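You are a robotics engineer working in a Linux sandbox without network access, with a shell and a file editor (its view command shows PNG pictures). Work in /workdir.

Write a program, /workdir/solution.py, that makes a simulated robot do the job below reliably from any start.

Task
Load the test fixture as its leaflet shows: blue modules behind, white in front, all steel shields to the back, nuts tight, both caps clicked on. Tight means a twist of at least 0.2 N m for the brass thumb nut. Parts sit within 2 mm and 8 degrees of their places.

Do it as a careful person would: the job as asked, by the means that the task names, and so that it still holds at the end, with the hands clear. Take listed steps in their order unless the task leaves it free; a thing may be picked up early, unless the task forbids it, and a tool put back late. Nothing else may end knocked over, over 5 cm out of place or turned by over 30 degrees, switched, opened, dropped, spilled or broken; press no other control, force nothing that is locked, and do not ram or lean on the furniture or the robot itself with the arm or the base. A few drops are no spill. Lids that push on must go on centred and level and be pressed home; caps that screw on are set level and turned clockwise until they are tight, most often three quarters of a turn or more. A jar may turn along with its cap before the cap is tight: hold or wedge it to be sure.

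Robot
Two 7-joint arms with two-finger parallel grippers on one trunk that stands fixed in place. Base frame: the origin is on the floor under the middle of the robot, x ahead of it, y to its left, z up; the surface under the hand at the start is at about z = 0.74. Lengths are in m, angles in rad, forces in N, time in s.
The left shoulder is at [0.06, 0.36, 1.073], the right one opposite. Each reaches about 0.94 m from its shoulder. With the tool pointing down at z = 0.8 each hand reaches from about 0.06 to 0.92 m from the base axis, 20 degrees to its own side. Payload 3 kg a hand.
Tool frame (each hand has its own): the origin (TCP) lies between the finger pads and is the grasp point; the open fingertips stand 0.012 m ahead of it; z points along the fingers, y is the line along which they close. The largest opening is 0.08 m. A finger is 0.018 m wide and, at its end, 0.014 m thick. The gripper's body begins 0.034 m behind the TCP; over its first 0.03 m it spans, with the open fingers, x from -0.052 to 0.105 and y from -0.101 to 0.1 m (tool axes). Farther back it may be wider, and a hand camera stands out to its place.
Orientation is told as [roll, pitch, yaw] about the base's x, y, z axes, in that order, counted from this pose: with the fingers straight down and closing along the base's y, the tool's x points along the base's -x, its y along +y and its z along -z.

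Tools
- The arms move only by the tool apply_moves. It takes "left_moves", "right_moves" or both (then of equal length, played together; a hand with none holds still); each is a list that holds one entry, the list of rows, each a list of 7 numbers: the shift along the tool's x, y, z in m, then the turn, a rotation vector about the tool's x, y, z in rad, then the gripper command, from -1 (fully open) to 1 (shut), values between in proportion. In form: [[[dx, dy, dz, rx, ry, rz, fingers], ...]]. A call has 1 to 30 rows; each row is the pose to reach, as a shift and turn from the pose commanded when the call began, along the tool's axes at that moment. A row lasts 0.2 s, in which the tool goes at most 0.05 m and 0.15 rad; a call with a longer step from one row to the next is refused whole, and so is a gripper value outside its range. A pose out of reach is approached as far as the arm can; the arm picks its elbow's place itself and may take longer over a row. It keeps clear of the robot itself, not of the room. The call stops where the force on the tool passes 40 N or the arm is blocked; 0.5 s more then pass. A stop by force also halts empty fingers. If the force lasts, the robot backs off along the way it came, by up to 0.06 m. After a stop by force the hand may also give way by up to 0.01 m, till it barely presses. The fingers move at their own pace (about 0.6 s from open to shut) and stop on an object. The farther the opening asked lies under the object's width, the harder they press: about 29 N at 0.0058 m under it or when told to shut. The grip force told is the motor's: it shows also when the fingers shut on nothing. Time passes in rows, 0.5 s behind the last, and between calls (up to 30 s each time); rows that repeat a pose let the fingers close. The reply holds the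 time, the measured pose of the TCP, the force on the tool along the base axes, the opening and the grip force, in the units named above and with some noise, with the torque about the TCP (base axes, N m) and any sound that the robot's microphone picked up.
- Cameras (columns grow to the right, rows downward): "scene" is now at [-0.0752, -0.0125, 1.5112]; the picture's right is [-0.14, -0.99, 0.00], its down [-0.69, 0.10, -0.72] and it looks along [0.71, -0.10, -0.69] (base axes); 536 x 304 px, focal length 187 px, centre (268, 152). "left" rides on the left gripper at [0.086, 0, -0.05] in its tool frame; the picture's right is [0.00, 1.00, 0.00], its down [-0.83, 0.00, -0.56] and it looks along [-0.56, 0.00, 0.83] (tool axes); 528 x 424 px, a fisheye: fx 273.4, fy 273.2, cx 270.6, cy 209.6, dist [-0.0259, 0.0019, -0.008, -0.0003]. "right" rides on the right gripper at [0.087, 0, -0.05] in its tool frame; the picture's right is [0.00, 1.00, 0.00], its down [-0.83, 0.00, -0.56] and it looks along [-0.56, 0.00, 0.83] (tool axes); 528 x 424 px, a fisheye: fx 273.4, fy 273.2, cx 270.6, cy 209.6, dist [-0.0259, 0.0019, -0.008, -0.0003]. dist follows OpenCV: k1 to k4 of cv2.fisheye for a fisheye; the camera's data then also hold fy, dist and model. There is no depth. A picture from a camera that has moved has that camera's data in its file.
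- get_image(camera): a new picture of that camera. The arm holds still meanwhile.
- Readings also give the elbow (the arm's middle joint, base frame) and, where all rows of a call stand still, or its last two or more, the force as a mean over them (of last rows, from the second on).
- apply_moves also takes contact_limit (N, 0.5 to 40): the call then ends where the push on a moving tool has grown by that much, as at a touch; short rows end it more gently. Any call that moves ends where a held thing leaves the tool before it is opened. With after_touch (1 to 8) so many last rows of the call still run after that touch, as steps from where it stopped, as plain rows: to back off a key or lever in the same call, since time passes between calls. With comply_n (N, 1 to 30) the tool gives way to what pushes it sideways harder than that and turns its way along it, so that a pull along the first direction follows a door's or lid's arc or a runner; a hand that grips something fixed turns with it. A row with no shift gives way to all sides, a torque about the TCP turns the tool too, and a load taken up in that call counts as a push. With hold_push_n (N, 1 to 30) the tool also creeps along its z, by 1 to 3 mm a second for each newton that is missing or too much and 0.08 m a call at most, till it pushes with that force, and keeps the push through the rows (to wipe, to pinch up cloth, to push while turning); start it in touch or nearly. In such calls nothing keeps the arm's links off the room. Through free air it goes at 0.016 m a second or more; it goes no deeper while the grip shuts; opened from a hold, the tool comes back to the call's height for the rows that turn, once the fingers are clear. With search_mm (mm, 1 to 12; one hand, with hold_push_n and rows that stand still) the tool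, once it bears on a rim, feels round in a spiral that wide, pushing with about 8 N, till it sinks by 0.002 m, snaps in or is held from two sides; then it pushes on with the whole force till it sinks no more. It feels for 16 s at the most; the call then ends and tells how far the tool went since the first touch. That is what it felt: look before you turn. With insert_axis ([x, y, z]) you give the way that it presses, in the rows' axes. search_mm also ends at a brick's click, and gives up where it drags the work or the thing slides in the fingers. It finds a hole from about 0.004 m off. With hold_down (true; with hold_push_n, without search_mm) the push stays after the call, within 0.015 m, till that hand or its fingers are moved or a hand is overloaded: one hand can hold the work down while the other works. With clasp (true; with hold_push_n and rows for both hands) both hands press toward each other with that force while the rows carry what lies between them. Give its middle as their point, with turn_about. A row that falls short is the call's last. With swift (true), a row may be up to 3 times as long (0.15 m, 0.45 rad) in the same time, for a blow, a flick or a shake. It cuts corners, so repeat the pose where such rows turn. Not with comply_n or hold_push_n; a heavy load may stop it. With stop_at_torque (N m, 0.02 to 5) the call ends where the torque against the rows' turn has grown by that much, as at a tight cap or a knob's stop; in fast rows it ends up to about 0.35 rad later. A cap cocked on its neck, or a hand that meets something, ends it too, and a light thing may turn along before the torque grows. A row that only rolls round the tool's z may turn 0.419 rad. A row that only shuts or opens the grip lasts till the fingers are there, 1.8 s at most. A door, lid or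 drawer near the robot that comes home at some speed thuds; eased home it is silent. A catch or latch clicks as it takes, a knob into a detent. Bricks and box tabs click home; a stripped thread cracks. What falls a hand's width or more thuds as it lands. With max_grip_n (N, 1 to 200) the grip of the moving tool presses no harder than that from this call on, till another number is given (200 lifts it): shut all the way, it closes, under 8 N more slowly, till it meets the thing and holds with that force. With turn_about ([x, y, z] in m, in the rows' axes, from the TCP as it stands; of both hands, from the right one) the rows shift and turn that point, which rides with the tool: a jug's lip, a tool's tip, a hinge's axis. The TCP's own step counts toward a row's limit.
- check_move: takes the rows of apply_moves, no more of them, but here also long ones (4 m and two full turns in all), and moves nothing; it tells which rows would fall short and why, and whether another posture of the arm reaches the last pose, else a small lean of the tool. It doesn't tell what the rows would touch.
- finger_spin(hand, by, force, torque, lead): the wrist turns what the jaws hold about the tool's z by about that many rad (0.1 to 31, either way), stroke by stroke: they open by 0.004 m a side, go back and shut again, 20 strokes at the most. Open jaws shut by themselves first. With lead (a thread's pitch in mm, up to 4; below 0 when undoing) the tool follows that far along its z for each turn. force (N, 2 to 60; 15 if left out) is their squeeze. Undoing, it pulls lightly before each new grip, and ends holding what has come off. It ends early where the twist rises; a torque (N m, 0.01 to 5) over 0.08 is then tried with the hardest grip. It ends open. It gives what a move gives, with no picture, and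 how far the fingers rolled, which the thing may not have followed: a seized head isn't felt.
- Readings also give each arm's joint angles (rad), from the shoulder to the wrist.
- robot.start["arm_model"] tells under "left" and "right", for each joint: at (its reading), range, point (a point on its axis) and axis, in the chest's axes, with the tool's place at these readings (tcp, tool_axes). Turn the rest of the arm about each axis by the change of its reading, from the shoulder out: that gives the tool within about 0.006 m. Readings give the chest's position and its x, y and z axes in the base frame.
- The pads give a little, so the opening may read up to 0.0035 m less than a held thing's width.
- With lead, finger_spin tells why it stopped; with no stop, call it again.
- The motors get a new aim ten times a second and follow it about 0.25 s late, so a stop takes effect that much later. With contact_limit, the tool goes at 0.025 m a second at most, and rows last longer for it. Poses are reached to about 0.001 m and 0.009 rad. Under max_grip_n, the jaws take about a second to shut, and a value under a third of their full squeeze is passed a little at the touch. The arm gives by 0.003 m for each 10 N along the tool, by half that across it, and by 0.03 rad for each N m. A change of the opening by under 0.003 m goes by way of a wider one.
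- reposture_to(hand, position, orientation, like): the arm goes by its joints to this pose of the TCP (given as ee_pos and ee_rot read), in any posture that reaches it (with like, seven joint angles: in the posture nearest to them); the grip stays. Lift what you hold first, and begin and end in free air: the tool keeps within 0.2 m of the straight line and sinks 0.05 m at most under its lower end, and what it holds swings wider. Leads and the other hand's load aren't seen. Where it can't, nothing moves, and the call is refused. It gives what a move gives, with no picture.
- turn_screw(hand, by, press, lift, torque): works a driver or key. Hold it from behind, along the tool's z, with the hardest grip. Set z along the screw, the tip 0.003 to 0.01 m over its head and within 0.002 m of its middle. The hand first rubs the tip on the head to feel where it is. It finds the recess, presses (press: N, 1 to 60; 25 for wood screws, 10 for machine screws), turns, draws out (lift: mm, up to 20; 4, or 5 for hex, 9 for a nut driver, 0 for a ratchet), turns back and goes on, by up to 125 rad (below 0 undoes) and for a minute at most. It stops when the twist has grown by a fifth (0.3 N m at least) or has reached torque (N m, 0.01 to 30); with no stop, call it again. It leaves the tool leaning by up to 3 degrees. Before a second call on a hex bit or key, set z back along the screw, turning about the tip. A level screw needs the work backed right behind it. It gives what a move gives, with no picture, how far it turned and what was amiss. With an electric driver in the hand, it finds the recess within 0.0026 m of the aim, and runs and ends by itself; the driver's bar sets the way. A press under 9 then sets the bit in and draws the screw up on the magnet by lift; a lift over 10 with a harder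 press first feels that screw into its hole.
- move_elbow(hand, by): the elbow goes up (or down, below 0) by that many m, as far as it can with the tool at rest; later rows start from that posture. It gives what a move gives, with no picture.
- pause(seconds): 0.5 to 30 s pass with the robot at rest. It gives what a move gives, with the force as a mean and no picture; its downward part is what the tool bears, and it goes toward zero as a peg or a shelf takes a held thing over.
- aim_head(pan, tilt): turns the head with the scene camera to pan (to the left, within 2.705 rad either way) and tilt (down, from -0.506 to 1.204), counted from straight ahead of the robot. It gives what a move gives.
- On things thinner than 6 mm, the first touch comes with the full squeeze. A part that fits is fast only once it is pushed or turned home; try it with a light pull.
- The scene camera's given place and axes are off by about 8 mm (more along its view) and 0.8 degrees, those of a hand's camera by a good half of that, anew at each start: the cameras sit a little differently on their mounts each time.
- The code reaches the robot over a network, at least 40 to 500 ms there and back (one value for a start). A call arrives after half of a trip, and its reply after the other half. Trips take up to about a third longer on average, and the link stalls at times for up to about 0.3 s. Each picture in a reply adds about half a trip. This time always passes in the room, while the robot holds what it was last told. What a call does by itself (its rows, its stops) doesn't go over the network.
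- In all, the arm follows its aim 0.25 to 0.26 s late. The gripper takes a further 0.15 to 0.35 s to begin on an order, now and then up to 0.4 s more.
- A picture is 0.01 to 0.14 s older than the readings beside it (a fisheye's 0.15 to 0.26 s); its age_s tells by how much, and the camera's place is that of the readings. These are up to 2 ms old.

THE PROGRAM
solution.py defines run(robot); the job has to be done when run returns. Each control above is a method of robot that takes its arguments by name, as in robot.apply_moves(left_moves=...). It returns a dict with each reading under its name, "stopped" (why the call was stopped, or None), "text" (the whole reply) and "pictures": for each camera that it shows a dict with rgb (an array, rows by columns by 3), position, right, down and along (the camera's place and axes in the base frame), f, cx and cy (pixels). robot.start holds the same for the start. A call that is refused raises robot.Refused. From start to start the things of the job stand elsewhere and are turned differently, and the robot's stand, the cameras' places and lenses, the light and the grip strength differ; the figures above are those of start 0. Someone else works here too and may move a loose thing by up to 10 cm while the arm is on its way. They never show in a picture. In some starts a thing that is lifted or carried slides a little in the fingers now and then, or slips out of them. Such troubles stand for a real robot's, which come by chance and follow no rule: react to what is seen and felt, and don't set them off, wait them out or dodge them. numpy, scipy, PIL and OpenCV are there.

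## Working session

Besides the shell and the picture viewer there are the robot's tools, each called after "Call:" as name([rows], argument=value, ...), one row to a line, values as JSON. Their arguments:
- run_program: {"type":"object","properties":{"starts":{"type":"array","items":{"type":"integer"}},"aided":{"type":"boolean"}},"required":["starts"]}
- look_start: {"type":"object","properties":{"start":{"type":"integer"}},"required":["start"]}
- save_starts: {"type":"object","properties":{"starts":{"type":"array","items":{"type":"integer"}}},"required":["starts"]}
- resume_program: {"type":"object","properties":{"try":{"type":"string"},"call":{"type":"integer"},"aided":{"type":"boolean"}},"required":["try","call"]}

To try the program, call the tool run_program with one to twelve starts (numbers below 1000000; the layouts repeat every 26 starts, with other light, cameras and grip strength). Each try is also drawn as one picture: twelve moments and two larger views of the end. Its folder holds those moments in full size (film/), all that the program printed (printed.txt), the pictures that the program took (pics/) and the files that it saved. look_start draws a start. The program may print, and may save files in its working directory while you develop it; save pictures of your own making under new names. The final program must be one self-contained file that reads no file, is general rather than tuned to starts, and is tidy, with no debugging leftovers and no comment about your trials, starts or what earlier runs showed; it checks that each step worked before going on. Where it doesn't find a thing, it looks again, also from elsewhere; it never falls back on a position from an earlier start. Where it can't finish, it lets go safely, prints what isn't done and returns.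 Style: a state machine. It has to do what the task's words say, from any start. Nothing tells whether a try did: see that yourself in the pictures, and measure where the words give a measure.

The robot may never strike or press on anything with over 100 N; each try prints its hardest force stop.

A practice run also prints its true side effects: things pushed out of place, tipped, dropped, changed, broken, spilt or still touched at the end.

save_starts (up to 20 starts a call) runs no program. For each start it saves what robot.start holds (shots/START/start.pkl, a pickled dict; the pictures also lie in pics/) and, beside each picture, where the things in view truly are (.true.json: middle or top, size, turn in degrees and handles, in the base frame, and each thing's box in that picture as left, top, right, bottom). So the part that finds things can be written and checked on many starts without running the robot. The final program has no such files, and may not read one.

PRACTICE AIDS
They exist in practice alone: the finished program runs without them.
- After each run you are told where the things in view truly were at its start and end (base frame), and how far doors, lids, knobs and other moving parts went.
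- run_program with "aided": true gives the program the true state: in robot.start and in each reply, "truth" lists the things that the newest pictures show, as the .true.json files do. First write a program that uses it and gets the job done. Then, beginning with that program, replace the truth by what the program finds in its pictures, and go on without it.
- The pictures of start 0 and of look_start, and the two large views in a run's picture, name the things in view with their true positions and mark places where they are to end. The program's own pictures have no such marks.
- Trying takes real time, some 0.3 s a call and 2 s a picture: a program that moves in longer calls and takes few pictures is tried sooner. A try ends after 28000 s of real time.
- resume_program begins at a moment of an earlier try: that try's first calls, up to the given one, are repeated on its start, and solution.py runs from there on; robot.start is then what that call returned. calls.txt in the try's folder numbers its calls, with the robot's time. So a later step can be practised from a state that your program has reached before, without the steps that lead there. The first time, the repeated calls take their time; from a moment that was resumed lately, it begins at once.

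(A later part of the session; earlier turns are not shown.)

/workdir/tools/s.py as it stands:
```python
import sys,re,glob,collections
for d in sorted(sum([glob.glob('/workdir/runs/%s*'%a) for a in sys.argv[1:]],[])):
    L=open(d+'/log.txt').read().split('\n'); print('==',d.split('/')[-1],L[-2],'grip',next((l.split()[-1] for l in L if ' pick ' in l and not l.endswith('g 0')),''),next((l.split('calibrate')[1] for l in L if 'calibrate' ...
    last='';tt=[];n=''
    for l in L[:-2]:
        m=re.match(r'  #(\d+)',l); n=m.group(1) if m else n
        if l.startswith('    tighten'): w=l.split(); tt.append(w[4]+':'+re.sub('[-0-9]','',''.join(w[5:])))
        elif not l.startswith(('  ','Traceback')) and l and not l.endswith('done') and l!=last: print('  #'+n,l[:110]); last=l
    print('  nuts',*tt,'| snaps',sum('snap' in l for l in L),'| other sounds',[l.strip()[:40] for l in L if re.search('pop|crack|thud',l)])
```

Call:
run_program(starts=[44,51,52,53,56,57,59,62,64,66], aided=true)

```text
start 44: the program ran to its end; ended at 1065 s after 446 calls; force stops 0; side effects: none; picture: runs/033_start44/film.png
truly, at the start (base frame, m): nest bar middle [0.927, -0.4, 0.749], turned -85.0 degrees; contact bar middle [0.739, -0.334, 0.746], turned -89.0 degrees; blue sensor module middle [0.846, 0.328, 0.748], turned -98.0 degrees; blue sensor module middle [0.84, 0.288, 0.748], turned -98.0 degrees; blue sensor module middle [0.835, 0.247, 0.748], turned -98.0 degrees; blue sensor module middle [0.829, 0.207, 0.748], turned -98.0 degrees; blue sensor module middle [0.824, 0.166, 0.748], turned -98.0 degrees; nest bar middle [0.819, -0.391, 0.749], turned -88.0 degrees; contact bar middle [0.658, -0.399, 0.746], turned -84.0 degrees; white sensor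 module middle [0.794, 0.335, 0.748], turned 82.0 degrees; white sensor module middle [0.789, 0.295, 0.748], turned 82.0 degrees; white sensor module middle [0.783, 0.254, 0.748], turned 82.0 degrees; white sensor module middle [0.778, 0.214, 0.748], turned 82.0 degrees; white sensor module middle [0.772, 0.173, 0.748], turned 82.0 degrees; brass thumb nut middle [0.614, 0.324, 0.747], turned -92.0 degrees; brass thumb nut middle [0.632, 0.143, 0.747], turned -63.0 degrees
truly, at the end (base frame, m): nest bar middle [0.927, -0.4, 0.749], turned -85.0 degrees; contact bar middle [0.85, -0.05, 0.777], turned -90.0 degrees; blue sensor module middle [0.846, 0.328, 0.748], turned -98.0 degrees; blue sensor module middle [0.84, 0.288, 0.748], turned -98.0 degrees; blue sensor module middle [0.835, 0.247, 0.748], turned -98.0 degrees; blue sensor module middle [0.829, 0.207, 0.748], turned -98.0 degrees; blue sensor module middle [0.824, 0.166, 0.748], turned -98.0 degrees; nest bar middle [0.85, -0.05, 0.763], turned -90.0 degrees; contact bar middle [0.658, -0.399, 0.746], turned -84.0 degrees; white sensor module middle [0.794, 0.335, 0.748], turned 82.0 degrees; white sensor module middle [0.789, 0.295, 0.748], turned 82.0 degrees; white sensor module middle [0.783, 0.254, 0.748], turned 82.0 degrees; white sensor module middle [0.778, 0.214, 0.748], turned 82.0 degrees; white sensor module middle [0.772, 0.173, 0.748], turned 82.0 degrees; brass thumb nut middle [0.849, 0.072, 0.789], turned -114.0 degrees; brass thumb nut middle [0.632, 0.143, 0.747], turned -63.0 degrees

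start 51: the program ran to its end; ended at 1476 s after 649 calls; force stops 2, the hardest at 40 N; side effects: none; picture: runs/033_start51/film.png
truly, at the start (base frame, m): nest bar middle [0.934, -0.379, 0.749], turned -105.0 degrees; contact bar middle [0.731, -0.376, 0.746], turned -92.0 degrees; blue sensor module middle [0.83, 0.366, 0.748], turned -78.0 degrees; blue sensor module middle [0.838, 0.326, 0.748], turned -78.0 degrees; blue sensor module middle [0.846, 0.286, 0.748], turned -78.0 degrees; blue sensor module middle [0.854, 0.246, 0.748], turned -78.0 degrees; blue sensor module middle [0.863, 0.206, 0.748], turned -78.0 degrees; nest bar middle [0.785, -0.361, 0.749], turned -89.0 degrees; contact bar middle [0.652, -0.315, 0.746], turned -83.0 degrees; white sensor module middle [0.779, 0.356, 0.748], turned 102.0 degrees; white sensor module middle [0.787, 0.316, 0.748], turned 102.0 degrees; white sensor module middle [0.795, 0.276, 0.748], turned 102.0 degrees; white sensor module middle [0.804, 0.235, 0.748], turned 102.0 degrees; white sensor module middle [0.812, 0.195, 0.748], turned 102.0 degrees; brass thumb nut middle [0.609, 0.213, 0.747], turned -76.0 degrees; brass thumb nut middle [0.669, 0.262, 0.747], turned -98.0 degrees
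truly, at the end (base frame, m): nest bar middle [0.934, -0.379, 0.749], turned -105.0 degrees; contact bar middle [0.849, -0.05, 0.777], turned -90.0 degrees; blue sensor module middle [0.83, 0.366, 0.748], turned -78.0 degrees; blue sensor module middle [0.838, 0.326, 0.748], turned -78.0 degrees; blue sensor module middle [0.846, 0.286, 0.748], turned -78.0 degrees; blue sensor module middle [0.854, 0.246, 0.748], turned -78.0 degrees; blue sensor module middle [0.863, 0.206, 0.748], turned -78.0 degrees; nest bar middle [0.85, -0.051, 0.763], turned -90.0 degrees; contact bar middle [0.652, -0.315, 0.746], turned -83.0 degrees; white sensor module middle [0.779, 0.356, 0.748], turned 102.0 degrees; white sensor module middle [0.787, 0.316, 0.748], turned 102.0 degrees; white sensor module middle [0.795, 0.276, 0.748], turned 102.0 degrees; white sensor module middle [0.804, 0.235, 0.748], turned 102.0 degrees; white sensor module middle [0.812, 0.195, 0.748], turned 102.0 degrees; brass thumb nut middle [0.609, 0.213, 0.747], turned -76.0 degrees; brass thumb nut middle [0.849, 0.071, 0.789], turned -129.0 degrees

start 52: the program ran to its end; ended at 365 s after 143 calls; force stops 0; side effects: none; picture: runs/033_start52/film.png
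truly, at the start (base frame, m): nest bar middle [0.898, -0.29, 0.749], turned -91.0 degrees; contact bar middle [0.727, -0.381, 0.746], turned -93.0 degrees; blue sensor module middle [0.861, 0.316, 0.748], turned -99.0 degrees; blue sensor module middle [0.854, 0.275, 0.748], turned -99.0 degrees; blue sensor module middle [0.847, 0.235, 0.748], turned -99.0 degrees; blue sensor module middle [0.84, 0.194, 0.748], turned -99.0 degrees; blue sensor module middle [0.834, 0.154, 0.748], turned -99.0 degrees; nest bar middle [0.81, -0.394, 0.749], turned -100.0 degrees; contact bar middle [0.638, -0.344, 0.746], turned -96.0 degrees; white sensor module middle [0.809, 0.324, 0.748], turned 81.0 degrees; white sensor module middle [0.803, 0.284, 0.748], turned 81.0 degrees; white sensor module middle [0.796, 0.243, 0.748], turned 81.0 degrees; white sensor module middle [0.789, 0.203, 0.748], turned 81.0 degrees; white sensor module middle [0.782, 0.162, 0.748], turned 81.0 degrees; brass thumb nut middle [0.618, 0.29, 0.747], turned -90.0 degrees; brass thumb nut middle [0.592, 0.151, 0.747], turned -123.0 degrees
truly, at the end (base frame, m): nest bar middle [0.849, -0.051, 0.763], turned -90.0 degrees; contact bar middle [0.727, -0.381, 0.746], turned -93.0 degrees; blue sensor module middle [0.861, 0.316, 0.748], turned -99.0 degrees; blue sensor module middle [0.854, 0.275, 0.748], turned -99.0 degrees; blue sensor module middle [0.847, 0.235, 0.748], turned -99.0 degrees; blue sensor module middle [0.84, 0.194, 0.748], turned -99.0 degrees; blue sensor module middle [0.834, 0.154, 0.748], turned -99.0 degrees; nest bar middle [0.804, -0.165, 0.759], turned -95.0 degrees; contact bar middle [0.638, -0.344, 0.746], turned -96.0 degrees; white sensor module middle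 [0.809, 0.324, 0.748], turned 81.0 degrees; white sensor module middle [0.803, 0.284, 0.748], turned 81.0 degrees; white sensor module middle [0.796, 0.243, 0.748], turned 81.0 degrees; white sensor module middle [0.789, 0.203, 0.748], turned 81.0 degrees; white sensor module middle [0.782, 0.162, 0.748], turned 81.0 degrees; brass thumb nut middle [0.618, 0.29, 0.747], turned -90.0 degrees; brass thumb nut middle [0.592, 0.151, 0.747], turned -123.0 degrees

start 53: the program ran to its end; ended at 520 s after 189 calls; force stops 0; side effects: none; picture: runs/033_start53/film.png
truly, at the start (base frame, m): nest bar middle [0.901, -0.251, 0.749], turned -91.0 degrees; contact bar middle [0.743, -0.383, 0.746], turned -98.0 degrees; blue sensor module middle [0.841, 0.377, 0.748], turned -96.0 degrees; blue sensor module middle [0.837, 0.336, 0.748], turned -96.0 degrees; blue sensor module middle [0.832, 0.296, 0.748], turned -96.0 degrees; blue sensor module middle [0.828, 0.255, 0.748], turned -96.0 degrees; blue sensor module middle [0.824, 0.214, 0.748], turned -96.0 degrees; nest bar middle [0.828, -0.371, 0.749], turned -93.0 degrees; contact bar middle [0.676, -0.282, 0.746], turned -94.0 degrees; white sensor module middle [0.789, 0.382, 0.748], turned 84.0 degrees; white sensor module middle [0.785, 0.342, 0.748], turned 84.0 degrees; white sensor module middle [0.781, 0.301, 0.748], turned 84.0 degrees; white sensor module middle [0.776, 0.26, 0.748], turned 84.0 degrees; white sensor module middle [0.772, 0.219, 0.748], turned 84.0 degrees; brass thumb nut middle [0.592, 0.275, 0.747], turned -94.0 degrees; brass thumb nut middle [0.656, 0.146, 0.747], turned -55.0 degrees
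truly, at the end (base frame, m): nest bar middle [0.849, -0.05, 0.763], turned -90.0 degrees; contact bar middle [0.743, -0.383, 0.746], turned -98.0 degrees; blue sensor module middle [0.841, 0.377, 0.748], turned -96.0 degrees; blue sensor module middle [0.837, 0.336, 0.748], turned -96.0 degrees; blue sensor module middle [0.832, 0.296, 0.748], turned -96.0 degrees; blue sensor module middle [0.828, 0.255, 0.748], turned -96.0 degrees; blue sensor module middle [0.824, 0.214, 0.748], turned -96.0 degrees; nest bar middle [0.808, -0.147, 0.759], turned -89.0 degrees; contact bar middle [0.676, -0.282, 0.746], turned -94.0 degrees; white sensor module middle [0.789, 0.382, 0.748], turned 84.0 degrees; white sensor module middle [0.785, 0.342, 0.748], turned 84.0 degrees; white sensor module middle [0.781, 0.301, 0.748], turned 84.0 degrees; white sensor module middle [0.776, 0.26, 0.748], turned 84.0 degrees; white sensor module middle [0.772, 0.219, 0.748], turned 84.0 degrees; brass thumb nut middle [0.592, 0.275, 0.747], turned -94.0 degrees; brass thumb nut middle [0.656, 0.146, 0.747], turned -55.0 degrees

start 56: the program ran to its end; ended at 2204 s after 887 calls; force stops 3, the hardest at 40 N; side effects: none; picture: runs/033_start56/film.png
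truly, at the start (base frame, m): nest bar middle [0.889, -0.384, 0.749], turned -92.0 degrees; contact bar middle [0.727, -0.342, 0.746], turned -86.0 degrees; blue sensor module middle [0.828, 0.321, 0.748], turned -90.0 degrees; blue sensor module middle [0.828, 0.28, 0.748], turned -90.0 degrees; blue sensor module middle [0.828, 0.239, 0.748], turned -90.0 degrees; blue sensor module middle [0.827, 0.198, 0.748], turned -90.0 degrees; blue sensor module middle [0.827, 0.157, 0.748], turned -90.0 degrees; nest bar middle [0.805, -0.353, 0.749], turned -94.0 degrees; contact bar middle [0.624, -0.289, 0.746], turned -71.0 degrees; white sensor module middle [0.776, 0.321, 0.748], turned 90.0 degrees; white sensor module middle [0.776, 0.28, 0.748], turned 90.0 degrees; white sensor module middle [0.776, 0.239, 0.748], turned 90.0 degrees; white sensor module middle [0.775, 0.198, 0.748], turned 90.0 degrees; white sensor module middle [0.775, 0.157, 0.748], turned 90.0 degrees; brass thumb nut middle [0.682, 0.375, 0.747], turned -89.0 degrees; brass thumb nut middle [0.649, 0.261, 0.747], turned -92.0 degrees
truly, at the end (base frame, m): nest bar middle [0.778, -0.051, 0.763], turned -90.0 degrees; contact bar middle [0.742, -0.307, 0.753], turned -86.0 degrees; blue sensor module middle [0.85, -0.013, 0.766], turned -90.0 degrees; blue sensor module middle [0.828, 0.28, 0.748], turned -90.0 degrees; blue sensor module middle [0.828, 0.239, 0.748], turned -90.0 degrees; blue sensor module middle [0.85, -0.05, 0.766], turned -90.0 degrees; blue sensor module middle [0.836, 0.172, 0.748], turned -132.0 degrees; nest bar middle [0.85, -0.051, 0.763], turned -90.0 degrees; contact bar middle [0.85, -0.051, 0.777], turned -90.0 degrees; white sensor module middle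 [0.778, -0.089, 0.766], turned -90.0 degrees; white sensor module middle [0.795, 0.194, 0.748], turned 151.0 degrees; white sensor module middle [0.776, 0.239, 0.748], turned 90.0 degrees; white sensor module middle [0.773, 0.2, 0.748], turned 89.0 degrees; white sensor module middle [0.774, 0.164, 0.748], turned 104.0 degrees; brass thumb nut middle [0.682, 0.375, 0.747], turned -89.0 degrees; brass thumb nut middle [0.849, 0.071, 0.789], turned -110.0 degrees

start 57: the program ran to its end; ended at 667 s after 285 calls; force stops 0; side effects: none; picture: runs/033_start57/film.png
truly, at the start (base frame, m): nest bar middle [0.882, -0.387, 0.749], turned -90.0 degrees; contact bar middle [0.636, -0.316, 0.746], turned -93.0 degrees; blue sensor module middle [0.866, 0.347, 0.748], turned -107.0 degrees; blue sensor module middle [0.854, 0.308, 0.748], turned -107.0 degrees; blue sensor module middle [0.842, 0.269, 0.748], turned -107.0 degrees; blue sensor module middle [0.83, 0.229, 0.748], turned -107.0 degrees; blue sensor module middle [0.818, 0.19, 0.748], turned -107.0 degrees; nest bar middle [0.804, -0.394, 0.749], turned -81.0 degrees; contact bar middle [0.682, -0.303, 0.746], turned -90.0 degrees; white sensor module middle [0.817, 0.362, 0.748], turned 73.0 degrees; white sensor module middle [0.805, 0.323, 0.748], turned 73.0 degrees; white sensor module middle [0.793, 0.284, 0.748], turned 73.0 degrees; white sensor module middle [0.781, 0.245, 0.748], turned 73.0 degrees; white sensor module middle [0.768, 0.205, 0.748], turned 73.0 degrees; brass thumb nut middle [0.594, 0.321, 0.747], turned -107.0 degrees; brass thumb nut middle [0.669, 0.252, 0.747], turned -124.0 degrees
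truly, at the end (base frame, m): nest bar middle [0.777, -0.051, 0.763], turned -90.0 degrees; contact bar middle [0.636, -0.316, 0.746], turned -93.0 degrees; blue sensor module middle [0.866, 0.347, 0.748], turned -107.0 degrees; blue sensor module middle [0.854, 0.308, 0.748], turned -107.0 degrees; blue sensor module middle [0.677, 0.124, 0.744], turned -119.0 degrees; blue sensor module middle [0.83, 0.229, 0.748], turned -107.0 degrees; blue sensor module middle [0.818, 0.19, 0.748], turned -107.0 degrees; nest bar middle [0.849, -0.051, 0.763], turned -90.0 degrees; contact bar middle [0.682, -0.303, 0.746], turned -90.0 degrees; white sensor module middle [0.817, 0.362, 0.748], turned 73.0 degrees; white sensor module middle [0.805, 0.323, 0.748], turned 73.0 degrees; white sensor module middle [0.793, 0.284, 0.748], turned 73.0 degrees; white sensor module middle [0.781, 0.245, 0.748], turned 73.0 degrees; white sensor module middle [0.768, 0.205, 0.748], turned 73.0 degrees; brass thumb nut middle [0.669, 0.252, 0.747], turned -124.0 degrees; brass thumb nut middle [0.636, 0.171, 0.747], turned -85.0 degrees

start 59: the program ran to its end; ended at 1421 s after 531 calls; force stops 0; side effects: none; picture: runs/033_start59/film.png
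truly, at the start (base frame, m): nest bar middle [0.934, -0.345, 0.749], turned -67.0 degrees; contact bar middle [0.729, -0.358, 0.746], turned -94.0 degrees; blue sensor module middle [0.829, 0.343, 0.748], turned -91.0 degrees; blue sensor module middle [0.828, 0.302, 0.748], turned -91.0 degrees; blue sensor module middle [0.827, 0.261, 0.748], turned -91.0 degrees; blue sensor module middle [0.826, 0.22, 0.748], turned -91.0 degrees; blue sensor module middle [0.825, 0.179, 0.748], turned -91.0 degrees; nest bar middle [0.787, -0.361, 0.749], turned -89.0 degrees; contact bar middle [0.673, -0.321, 0.746], turned -94.0 degrees; white sensor module middle [0.777, 0.344, 0.748], turned 89.0 degrees; white sensor module middle [0.776, 0.303, 0.748], turned 89.0 degrees; white sensor module middle [0.775, 0.262, 0.748], turned 89.0 degrees; white sensor module middle [0.774, 0.221, 0.748], turned 89.0 degrees; white sensor module middle [0.773, 0.18, 0.748], turned 89.0 degrees; brass thumb nut middle [0.633, 0.25, 0.747], turned -114.0 degrees; brass thumb nut middle [0.645, 0.298, 0.747], turned -80.0 degrees
truly, at the end (base frame, m): nest bar middle [0.85, -0.05, 0.763], turned 90.0 degrees; contact bar middle [0.729, -0.358, 0.746], turned -94.0 degrees; nest bar middle [0.664, -0.188, 0.757], turned -99.0 degrees; contact bar middle [0.673, -0.321, 0.746], turned -94.0 degrees; red coding cap middle [0.703, -0.092, 0.752], turned -122.0 degrees; blue t-shirt middle [0.655, 0.754, 0.755], its own corners (two of the hem, then the upper outer ends) [[0.94, 0.835, 0.742], [0.948, 0.794, 0.755], [0.603, 0.929, 0.752], [0.598, 0.928, 0.741]], the middle of its top edge [0.499, 0.774, 0.752], 31% lying open; flat module tray middle [0.801, 0.262, 0.743], turned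 -91.0 degrees

start 62: the program ran to its end; ended at 565 s after 224 calls; force stops 0; side effects: none; picture: runs/033_start62/film.png
truly, at the start (base frame, m): nest bar middle [0.936, -0.371, 0.749], turned -107.0 degrees; contact bar middle [0.729, -0.394, 0.746], turned -85.0 degrees; blue sensor module middle [0.844, 0.307, 0.748], turned -98.0 degrees; blue sensor module middle [0.839, 0.266, 0.748], turned -98.0 degrees; blue sensor module middle [0.833, 0.225, 0.748], turned -98.0 degrees; blue sensor module middle [0.828, 0.185, 0.748], turned -98.0 degrees; blue sensor module middle [0.822, 0.144, 0.748], turned -98.0 degrees; nest bar middle [0.819, -0.387, 0.749], turned -91.0 degrees; contact bar middle [0.627, -0.378, 0.746], turned -75.0 degrees; white sensor module middle [0.793, 0.313, 0.748], turned 82.0 degrees; white sensor module middle [0.787, 0.273, 0.748], turned 82.0 degrees; white sensor module middle [0.782, 0.232, 0.748], turned 82.0 degrees; white sensor module middle [0.776, 0.192, 0.748], turned 82.0 degrees; white sensor module middle [0.771, 0.151, 0.748], turned 82.0 degrees; brass thumb nut middle [0.688, 0.32, 0.747], turned -96.0 degrees; brass thumb nut middle [0.644, 0.143, 0.747], turned -84.0 degrees
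truly, at the end (base frame, m): nest bar middle [0.777, -0.05, 0.763], turned -90.0 degrees; contact bar middle [0.729, -0.394, 0.746], turned -85.0 degrees; blue sensor module middle [0.817, -0.049, 0.758], turned 136.0 degrees; blue sensor module middle [0.822, 0.144, 0.748], turned -98.0 degrees; nest bar middle [0.849, -0.05, 0.763], turned -90.0 degrees; contact bar middle [0.627, -0.378, 0.746], turned -75.0 degrees; red coding cap middle [0.668, -0.197, 0.752], turned -77.0 degrees; blue t-shirt middle [0.655, 0.754, 0.755], its own corners (two of the hem, then the upper outer ends) [[0.939, 0.835, 0.742], [0.948, 0.795, 0.755], [0.602, 0.93, 0.752], [0.598, 0.928, 0.741]], the middle of its top edge [0.499, 0.774, 0.752], 31% lying open

start 64: the program ran to its end; ended at 378 s after 157 calls; force stops 0; side effects: none; picture: runs/033_start64/film.png
truly, at the start (base frame, m): nest bar middle [0.906, -0.388, 0.749], turned -77.0 degrees; contact bar middle [0.74, -0.363, 0.746], turned -93.0 degrees; blue sensor module middle [0.864, 0.307, 0.748], turned -103.0 degrees; blue sensor module middle [0.855, 0.267, 0.748], turned -103.0 degrees; blue sensor module middle [0.846, 0.227, 0.748], turned -103.0 degrees; blue sensor module middle [0.837, 0.187, 0.748], turned -103.0 degrees; blue sensor module middle [0.828, 0.147, 0.748], turned -103.0 degrees; nest bar middle [0.806, -0.374, 0.749], turned -95.0 degrees; contact bar middle [0.646, -0.308, 0.746], turned -114.0 degrees; white sensor module middle [0.813, 0.318, 0.748], turned 77.0 degrees; white sensor module middle [0.804, 0.278, 0.748], turned 77.0 degrees; white sensor module middle [0.795, 0.238, 0.748], turned 77.0 degrees; white sensor module middle [0.786, 0.198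, 0.748], turned 77.0 degrees; white sensor module middle [0.777, 0.158, 0.748], turned 77.0 degrees; brass thumb nut middle [0.589, 0.316, 0.747], turned -126.0 degrees; brass thumb nut middle [0.623, 0.155, 0.747], turned -115.0 degrees
truly, at the end (base frame, m): nest bar middle [0.8, -0.125, 0.759], turned -91.0 degrees; contact bar middle [0.74, -0.363, 0.746], turned -93.0 degrees; blue sensor module middle [0.864, 0.307, 0.748], turned -103.0 degrees; blue sensor module middle [0.855, 0.267, 0.748], turned -103.0 degrees; blue sensor module middle [0.846, 0.227, 0.748], turned -103.0 degrees; blue sensor module middle [0.837, 0.187, 0.748], turned -103.0 degrees; blue sensor module middle [0.828, 0.147, 0.748], turned -103.0 degrees; nest bar middle [0.849, -0.05, 0.763], turned -90.0 degrees; contact bar middle [0.646, -0.308, 0.746], turned -114.0 degrees; white sensor module middle [0.813, 0.318, 0.748], turned 77.0 degrees; white sensor module middle [0.804, 0.278, 0.748], turned 77.0 degrees; white sensor module middle [0.795, 0.238, 0.748], turned 77.0 degrees; white sensor module middle [0.786, 0.198, 0.748], turned 77.0 degrees; white sensor module middle [0.777, 0.158, 0.748], turned 77.0 degrees; brass thumb nut middle [0.589, 0.316, 0.747], turned -126.0 degrees; brass thumb nut middle [0.623, 0.155, 0.747], turned -115.0 degrees

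start 66: the program ran to its end; ended at 876 s after 354 calls; force stops 0; side effects: none; picture: runs/033_start66/film.png
truly, at the start (base frame, m): nest bar middle [0.924, -0.393, 0.749], turned -73.0 degrees; contact bar middle [0.737, -0.36, 0.746], turned -86.0 degrees; blue sensor module middle [0.827, 0.35, 0.748], turned -81.0 degrees; blue sensor module middle [0.833, 0.309, 0.748], turned -81.0 degrees; blue sensor module middle [0.839, 0.269, 0.748], turned -81.0 degrees; blue sensor module middle [0.846, 0.228, 0.748], turned -81.0 degrees; blue sensor module middle [0.852, 0.187, 0.748], turned -81.0 degrees; nest bar middle [0.813, -0.385, 0.749], turned -95.0 degrees; contact bar middle [0.624, -0.363, 0.746], turned -75.0 degrees; white sensor module middle [0.775, 0.341, 0.748], turned 99.0 degrees; white sensor module middle [0.782, 0.301, 0.748], turned 99.0 degrees; white sensor module middle [0.788, 0.26, 0.748], turned 99.0 degrees; white sensor module middle [0.794, 0.22, 0.748], turned 99.0 degrees; white sensor module middle [0.801, 0.179, 0.748], turned 99.0 degrees; brass thumb nut middle [0.653, 0.209, 0.747], turned -112.0 degrees; brass thumb nut middle [0.664, 0.3, 0.747], turned -104.0 degrees
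truly, at the end (base frame, m): nest bar middle [0.778, -0.051, 0.763], turned 90.0 degrees; contact bar middle [0.737, -0.36, 0.746], turned -86.0 degrees; blue sensor module middle [0.85, -0.051, 0.766], turned -90.0 degrees; blue sensor module middle [0.85, -0.014, 0.766], turned -90.0 degrees; blue sensor module middle [0.852, 0.187, 0.748], turned -81.0 degrees; nest bar middle [0.85, -0.051, 0.763], turned -90.0 degrees; contact bar middle [0.624, -0.363, 0.746], turned -75.0 degrees; white sensor module middle [0.803, 0.123, 0.744], turned 128.0 degrees; white sensor module middle [0.788, 0.26, 0.748], turned 99.0 degrees; white sensor module middle [0.794, 0.22, 0.748], turned 99.0 degrees; white sensor module middle [0.801, 0.179, 0.748], turned 99.0 degrees; brass thumb nut middle [0.682, 0.081, 0.747], turned -84.0 degrees; yellow coding cap middle [0.627, -0.134, 0.752], turned -98.0 degrees; blue t-shirt middle [0.655, 0.754, 0.755], its own corners (two of the hem, then the upper outer ends) [[0.94, 0.835, 0.742], [0.948, 0.794, 0.755], [0.603, 0.929, 0.752], [0.598, 0.928, 0.741]], the middle of its top edge [0.499, 0.774, 0.752], 31% lying open; flat module tray middle [0.814, 0.264, 0.743], turned -81.0 degrees
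```

```bash
cd /workdir && ls && wc -l src/* && python3 tools/s.py 033 | cut -c1-220
```

```text
cal0.npy
cal0i.npy
pics
runs
shots
solution.py
src
start0
tools
view
  135 src/0_head.py
  157 src/1_arm.py
   97 src/2_view.py
  280 src/3_shape.py
  134 src/4_kinds.py
  216 src/5_search.py
  186 src/6_plan.py
  445 src/7_job.py
 1650 total
== 033_start44 cpu 50 calls 446 grip 21  [733.2 -50.5 753.5] -0.7 picks 6 touch 3 retries 0
  #439 The fixture is loaded.
  nuts 8.6:r!wr!wr!w!WWWWWW 8.0:r!w!WWWWWW | snaps 2 | other sounds []
== 033_start51 cpu 55 calls 649 grip 22  [732.5 -50.3 754.1] 0.3 picks 6 touch 4 retries 0
  #642 Not done: back left thumb nut.
  nuts 10.1:r!wr!wr!wr!wwr!wr!wwr!w 10.2:r!wr!wr!wr!wr!wr!wr!wr!wr!wr!wr!wr!wr!wr!wr!wwr!wr!wr!ww 7.8:r!w!WWWWWW | snaps 2 | other sounds []
== 033_start52 cpu 70 calls 143 grip 31  [732.2 -51.  754.1] -1.0 picks 2 touch 0 retries 0
  #91 DROP front nest bar  [ 777.2 -210.8  845.1]
  #91 front nest bar: the part slipped out of the fingers
  #99 front nest bar: the part lies elsewhere than it did
  #120 front nest bar: no hand can take the part where it lies
  #137 Not done: front nest bar, no. 3 blue module, no. 4 blue module, no. 2 white module, back contact bar, back lef
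  nuts | snaps 0 | other sounds []
== 033_start53 cpu 113 calls 189 grip 34  [733.1 -50.  753.4] 0.2 picks 2 touch 0 retries 0
  #66 back nest bar: the part is not where it was
  #115 DROP front nest bar  [ 782.6 -199.2  846.3]
  #115 front nest bar: the part slipped out of the fingers
  #123 front nest bar: the part lies elsewhere than it did
  #144 front nest bar: the part is not where it was
  #166 front nest bar: no hand can take the part where it lies
  #183 Not done: front nest bar, no. 3 blue module, no. 4 blue module, no. 2 white module, back contact bar, back lef
  nuts | snaps 0 | other sounds []
== 033_start56 cpu 178 calls 887 grip 22  [732.9 -50.3 753.7] 0.2 picks 21 touch 6 retries 0
  #93 DROP front nest bar  [ 850.6 -398.8  844.9]
  #93 front nest bar: the part slipped out of the fingers
  #101 front nest bar: the part lies elsewhere than it did
  #163 DROP no. 3 blue module  [754.1  46.3 801.2]
  #163 no. 3 blue module: the part slipped out of the fingers
  #173 no. 3 blue module: the part lies elsewhere than it did
  #267 no. 4 blue module: the left arm stopped: stopped in row 14 (left hand): the force on the tool passed its limit
  #280 DROP no. 4 blue module  [678.6 124.8 786.6]
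  #280 no. 4 blue module: the part slipped out of the fingers
  #288 no. 4 blue module: the part lies elsewhere than it did
  #349 DROP no. 2 white module  [776.9  27.1 830.5]
  #349 no. 2 white module: the part slipped out of the fingers
  #358 no. 2 white module: the part is not where it was
  #406 DROP back contact bar  [ 771.1 -254.6  833.6]
  #406 back contact bar: the part slipped out of the fingers
  #414 back contact bar: the part is not where it was
  #435 back contact bar: the part lies elsewhere than it did
  #486 DROP back left thumb nut  [848.9  69.5 825.4]
  #486 back left thumb nut: the part slipped out of the fingers
  #495 back left thumb nut: the part lies elsewhere than it did
  #521 back left thumb nut: the fingers met something on the way down
  #829 DROP left red cap  [683.1 -24.8 796.2]
  #829 left red cap: the part slipped out of the fingers
  #838 left red cap: the part lies elsewhere than it did
  #881 The fixture is loaded.
  nuts 10.5:r!wr!wr!wr!wr!wr!wwr!ww 6.7:r!wr!wr!wr!wr!wr!wr!wr!w!WWWWWW | snaps 1 | other sounds []
== 033_start57 cpu 81 calls 285 grip 32  [732.6 -51.2 754.2] -2.1 picks 20 touch 17 retries 0
  #93 DROP front nest bar  [ 836.8 -365.   846.8]
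  #93 front nest bar: the part slipped out of the fingers
  #101 front nest bar: the part lies elsewhere than it did
  #163 no. 3 blue module: the fingers met something on the way down
  #279 Not done: no. 3 blue module, no. 4 blue module, no. 2 white module, back contact bar, back left thumb nut, lef
  nuts | snaps 0 | other sounds []
== 033_start59 cpu 379 calls 531 grip 31  [732.5 -50.1 754.1] 0.1 picks 7 touch 0 retries 0
  #70 back nest bar: the part seems to have been moved
  #72 back nest bar: the part lies elsewhere than it did
  #133 DROP front nest bar  [ 773.7 -171.1  845.8]
  #133 front nest bar: the part slipped out of the fingers
  #141 front nest bar: the part lies elsewhere than it did
  #196 front nest bar: the part is not where it was
  #221 front nest bar: the part seems to have been moved
  #223 front nest bar: the part is not where it was
  #269 front nest bar: the part seems to have been moved
  #272 front nest bar: the part is not where it was
  #525 Not done: front nest bar, no. 3 blue module, no. 4 blue module, no. 2 white module, back contact bar, back lef
  nuts | snaps 0 | other sounds []
== 033_start62 cpu 85 calls 224 grip 21  [732.7 -49.6 753.2] 0.4 picks 5 touch 0 retries 0
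  #100 DROP front nest bar  [ 859.9 -380.5  817.1]
  #100 front nest bar: the part slipped out of the fingers
  #108 front nest bar: the part lies elsewhere than it did
  #171 DROP no. 3 blue module  [848.6 -51.3 795.2]
  #171 no. 3 blue module: the part slipped out of the fingers
  #181 no. 3 blue module: the part lies elsewhere than it did
  #202 no. 3 blue module: no hand can take the part where it lies
  #218 Not done: no. 3 blue module, no. 4 blue module, no. 2 white module, back contact bar, back left thumb nut, lef
  nuts | snaps 0 | other sounds []
== 033_start64 cpu 74 calls 157 grip 29  [733.7 -50.  753.8] -0.9 picks 3 touch 0 retries 0
  #105 DROP front nest bar  [ 778.1 -170.6  848.3]
  #105 front nest bar: the part slipped out of the fingers
  #113 front nest bar: the part lies elsewhere than it did
  #134 front nest bar: no hand can take the part where it lies
  #151 Not done: front nest bar, no. 3 blue module, no. 4 blue module, no. 2 white module, back contact bar, back lef
  nuts | snaps 0 | other sounds []
== 033_start66 cpu 105 calls 354 grip 42  [733.4 -50.1 753.6] -1.1 picks 12 touch 1 retries 0
  #93 DROP front nest bar tip [ 779.4 -221.   874.2]
  #93 front nest bar: the part slipped out of the fingers
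  #143 DROP no. 3 blue module  [834.5 -31.1 796.4]
  #143 no. 3 blue module: the part slipped out of the fingers
  #153 no. 3 blue module: the part lies elsewhere than it did
  #227 DROP no. 4 blue module  [851.9 -12.2 795.8]
  #227 no. 4 blue module: the part slipped out of the fingers
  #238 no. 4 blue module: the part lies elsewhere than it did
  #300 DROP no. 2 white module  [776.6  19.1 829.1]
  #300 no. 2 white module: the part slipped out of the fingers
  #309 no. 2 white module: the part lies elsewhere than it did
  #331 no. 2 white module: no hand can take the part where it lies
  #348 Not done: no. 2 white module, back contact bar, back left thumb nut, left red cap.
  nuts | snaps 0 | other sounds ['#100  thud [-0.2, 0.0, -0.5]']
```

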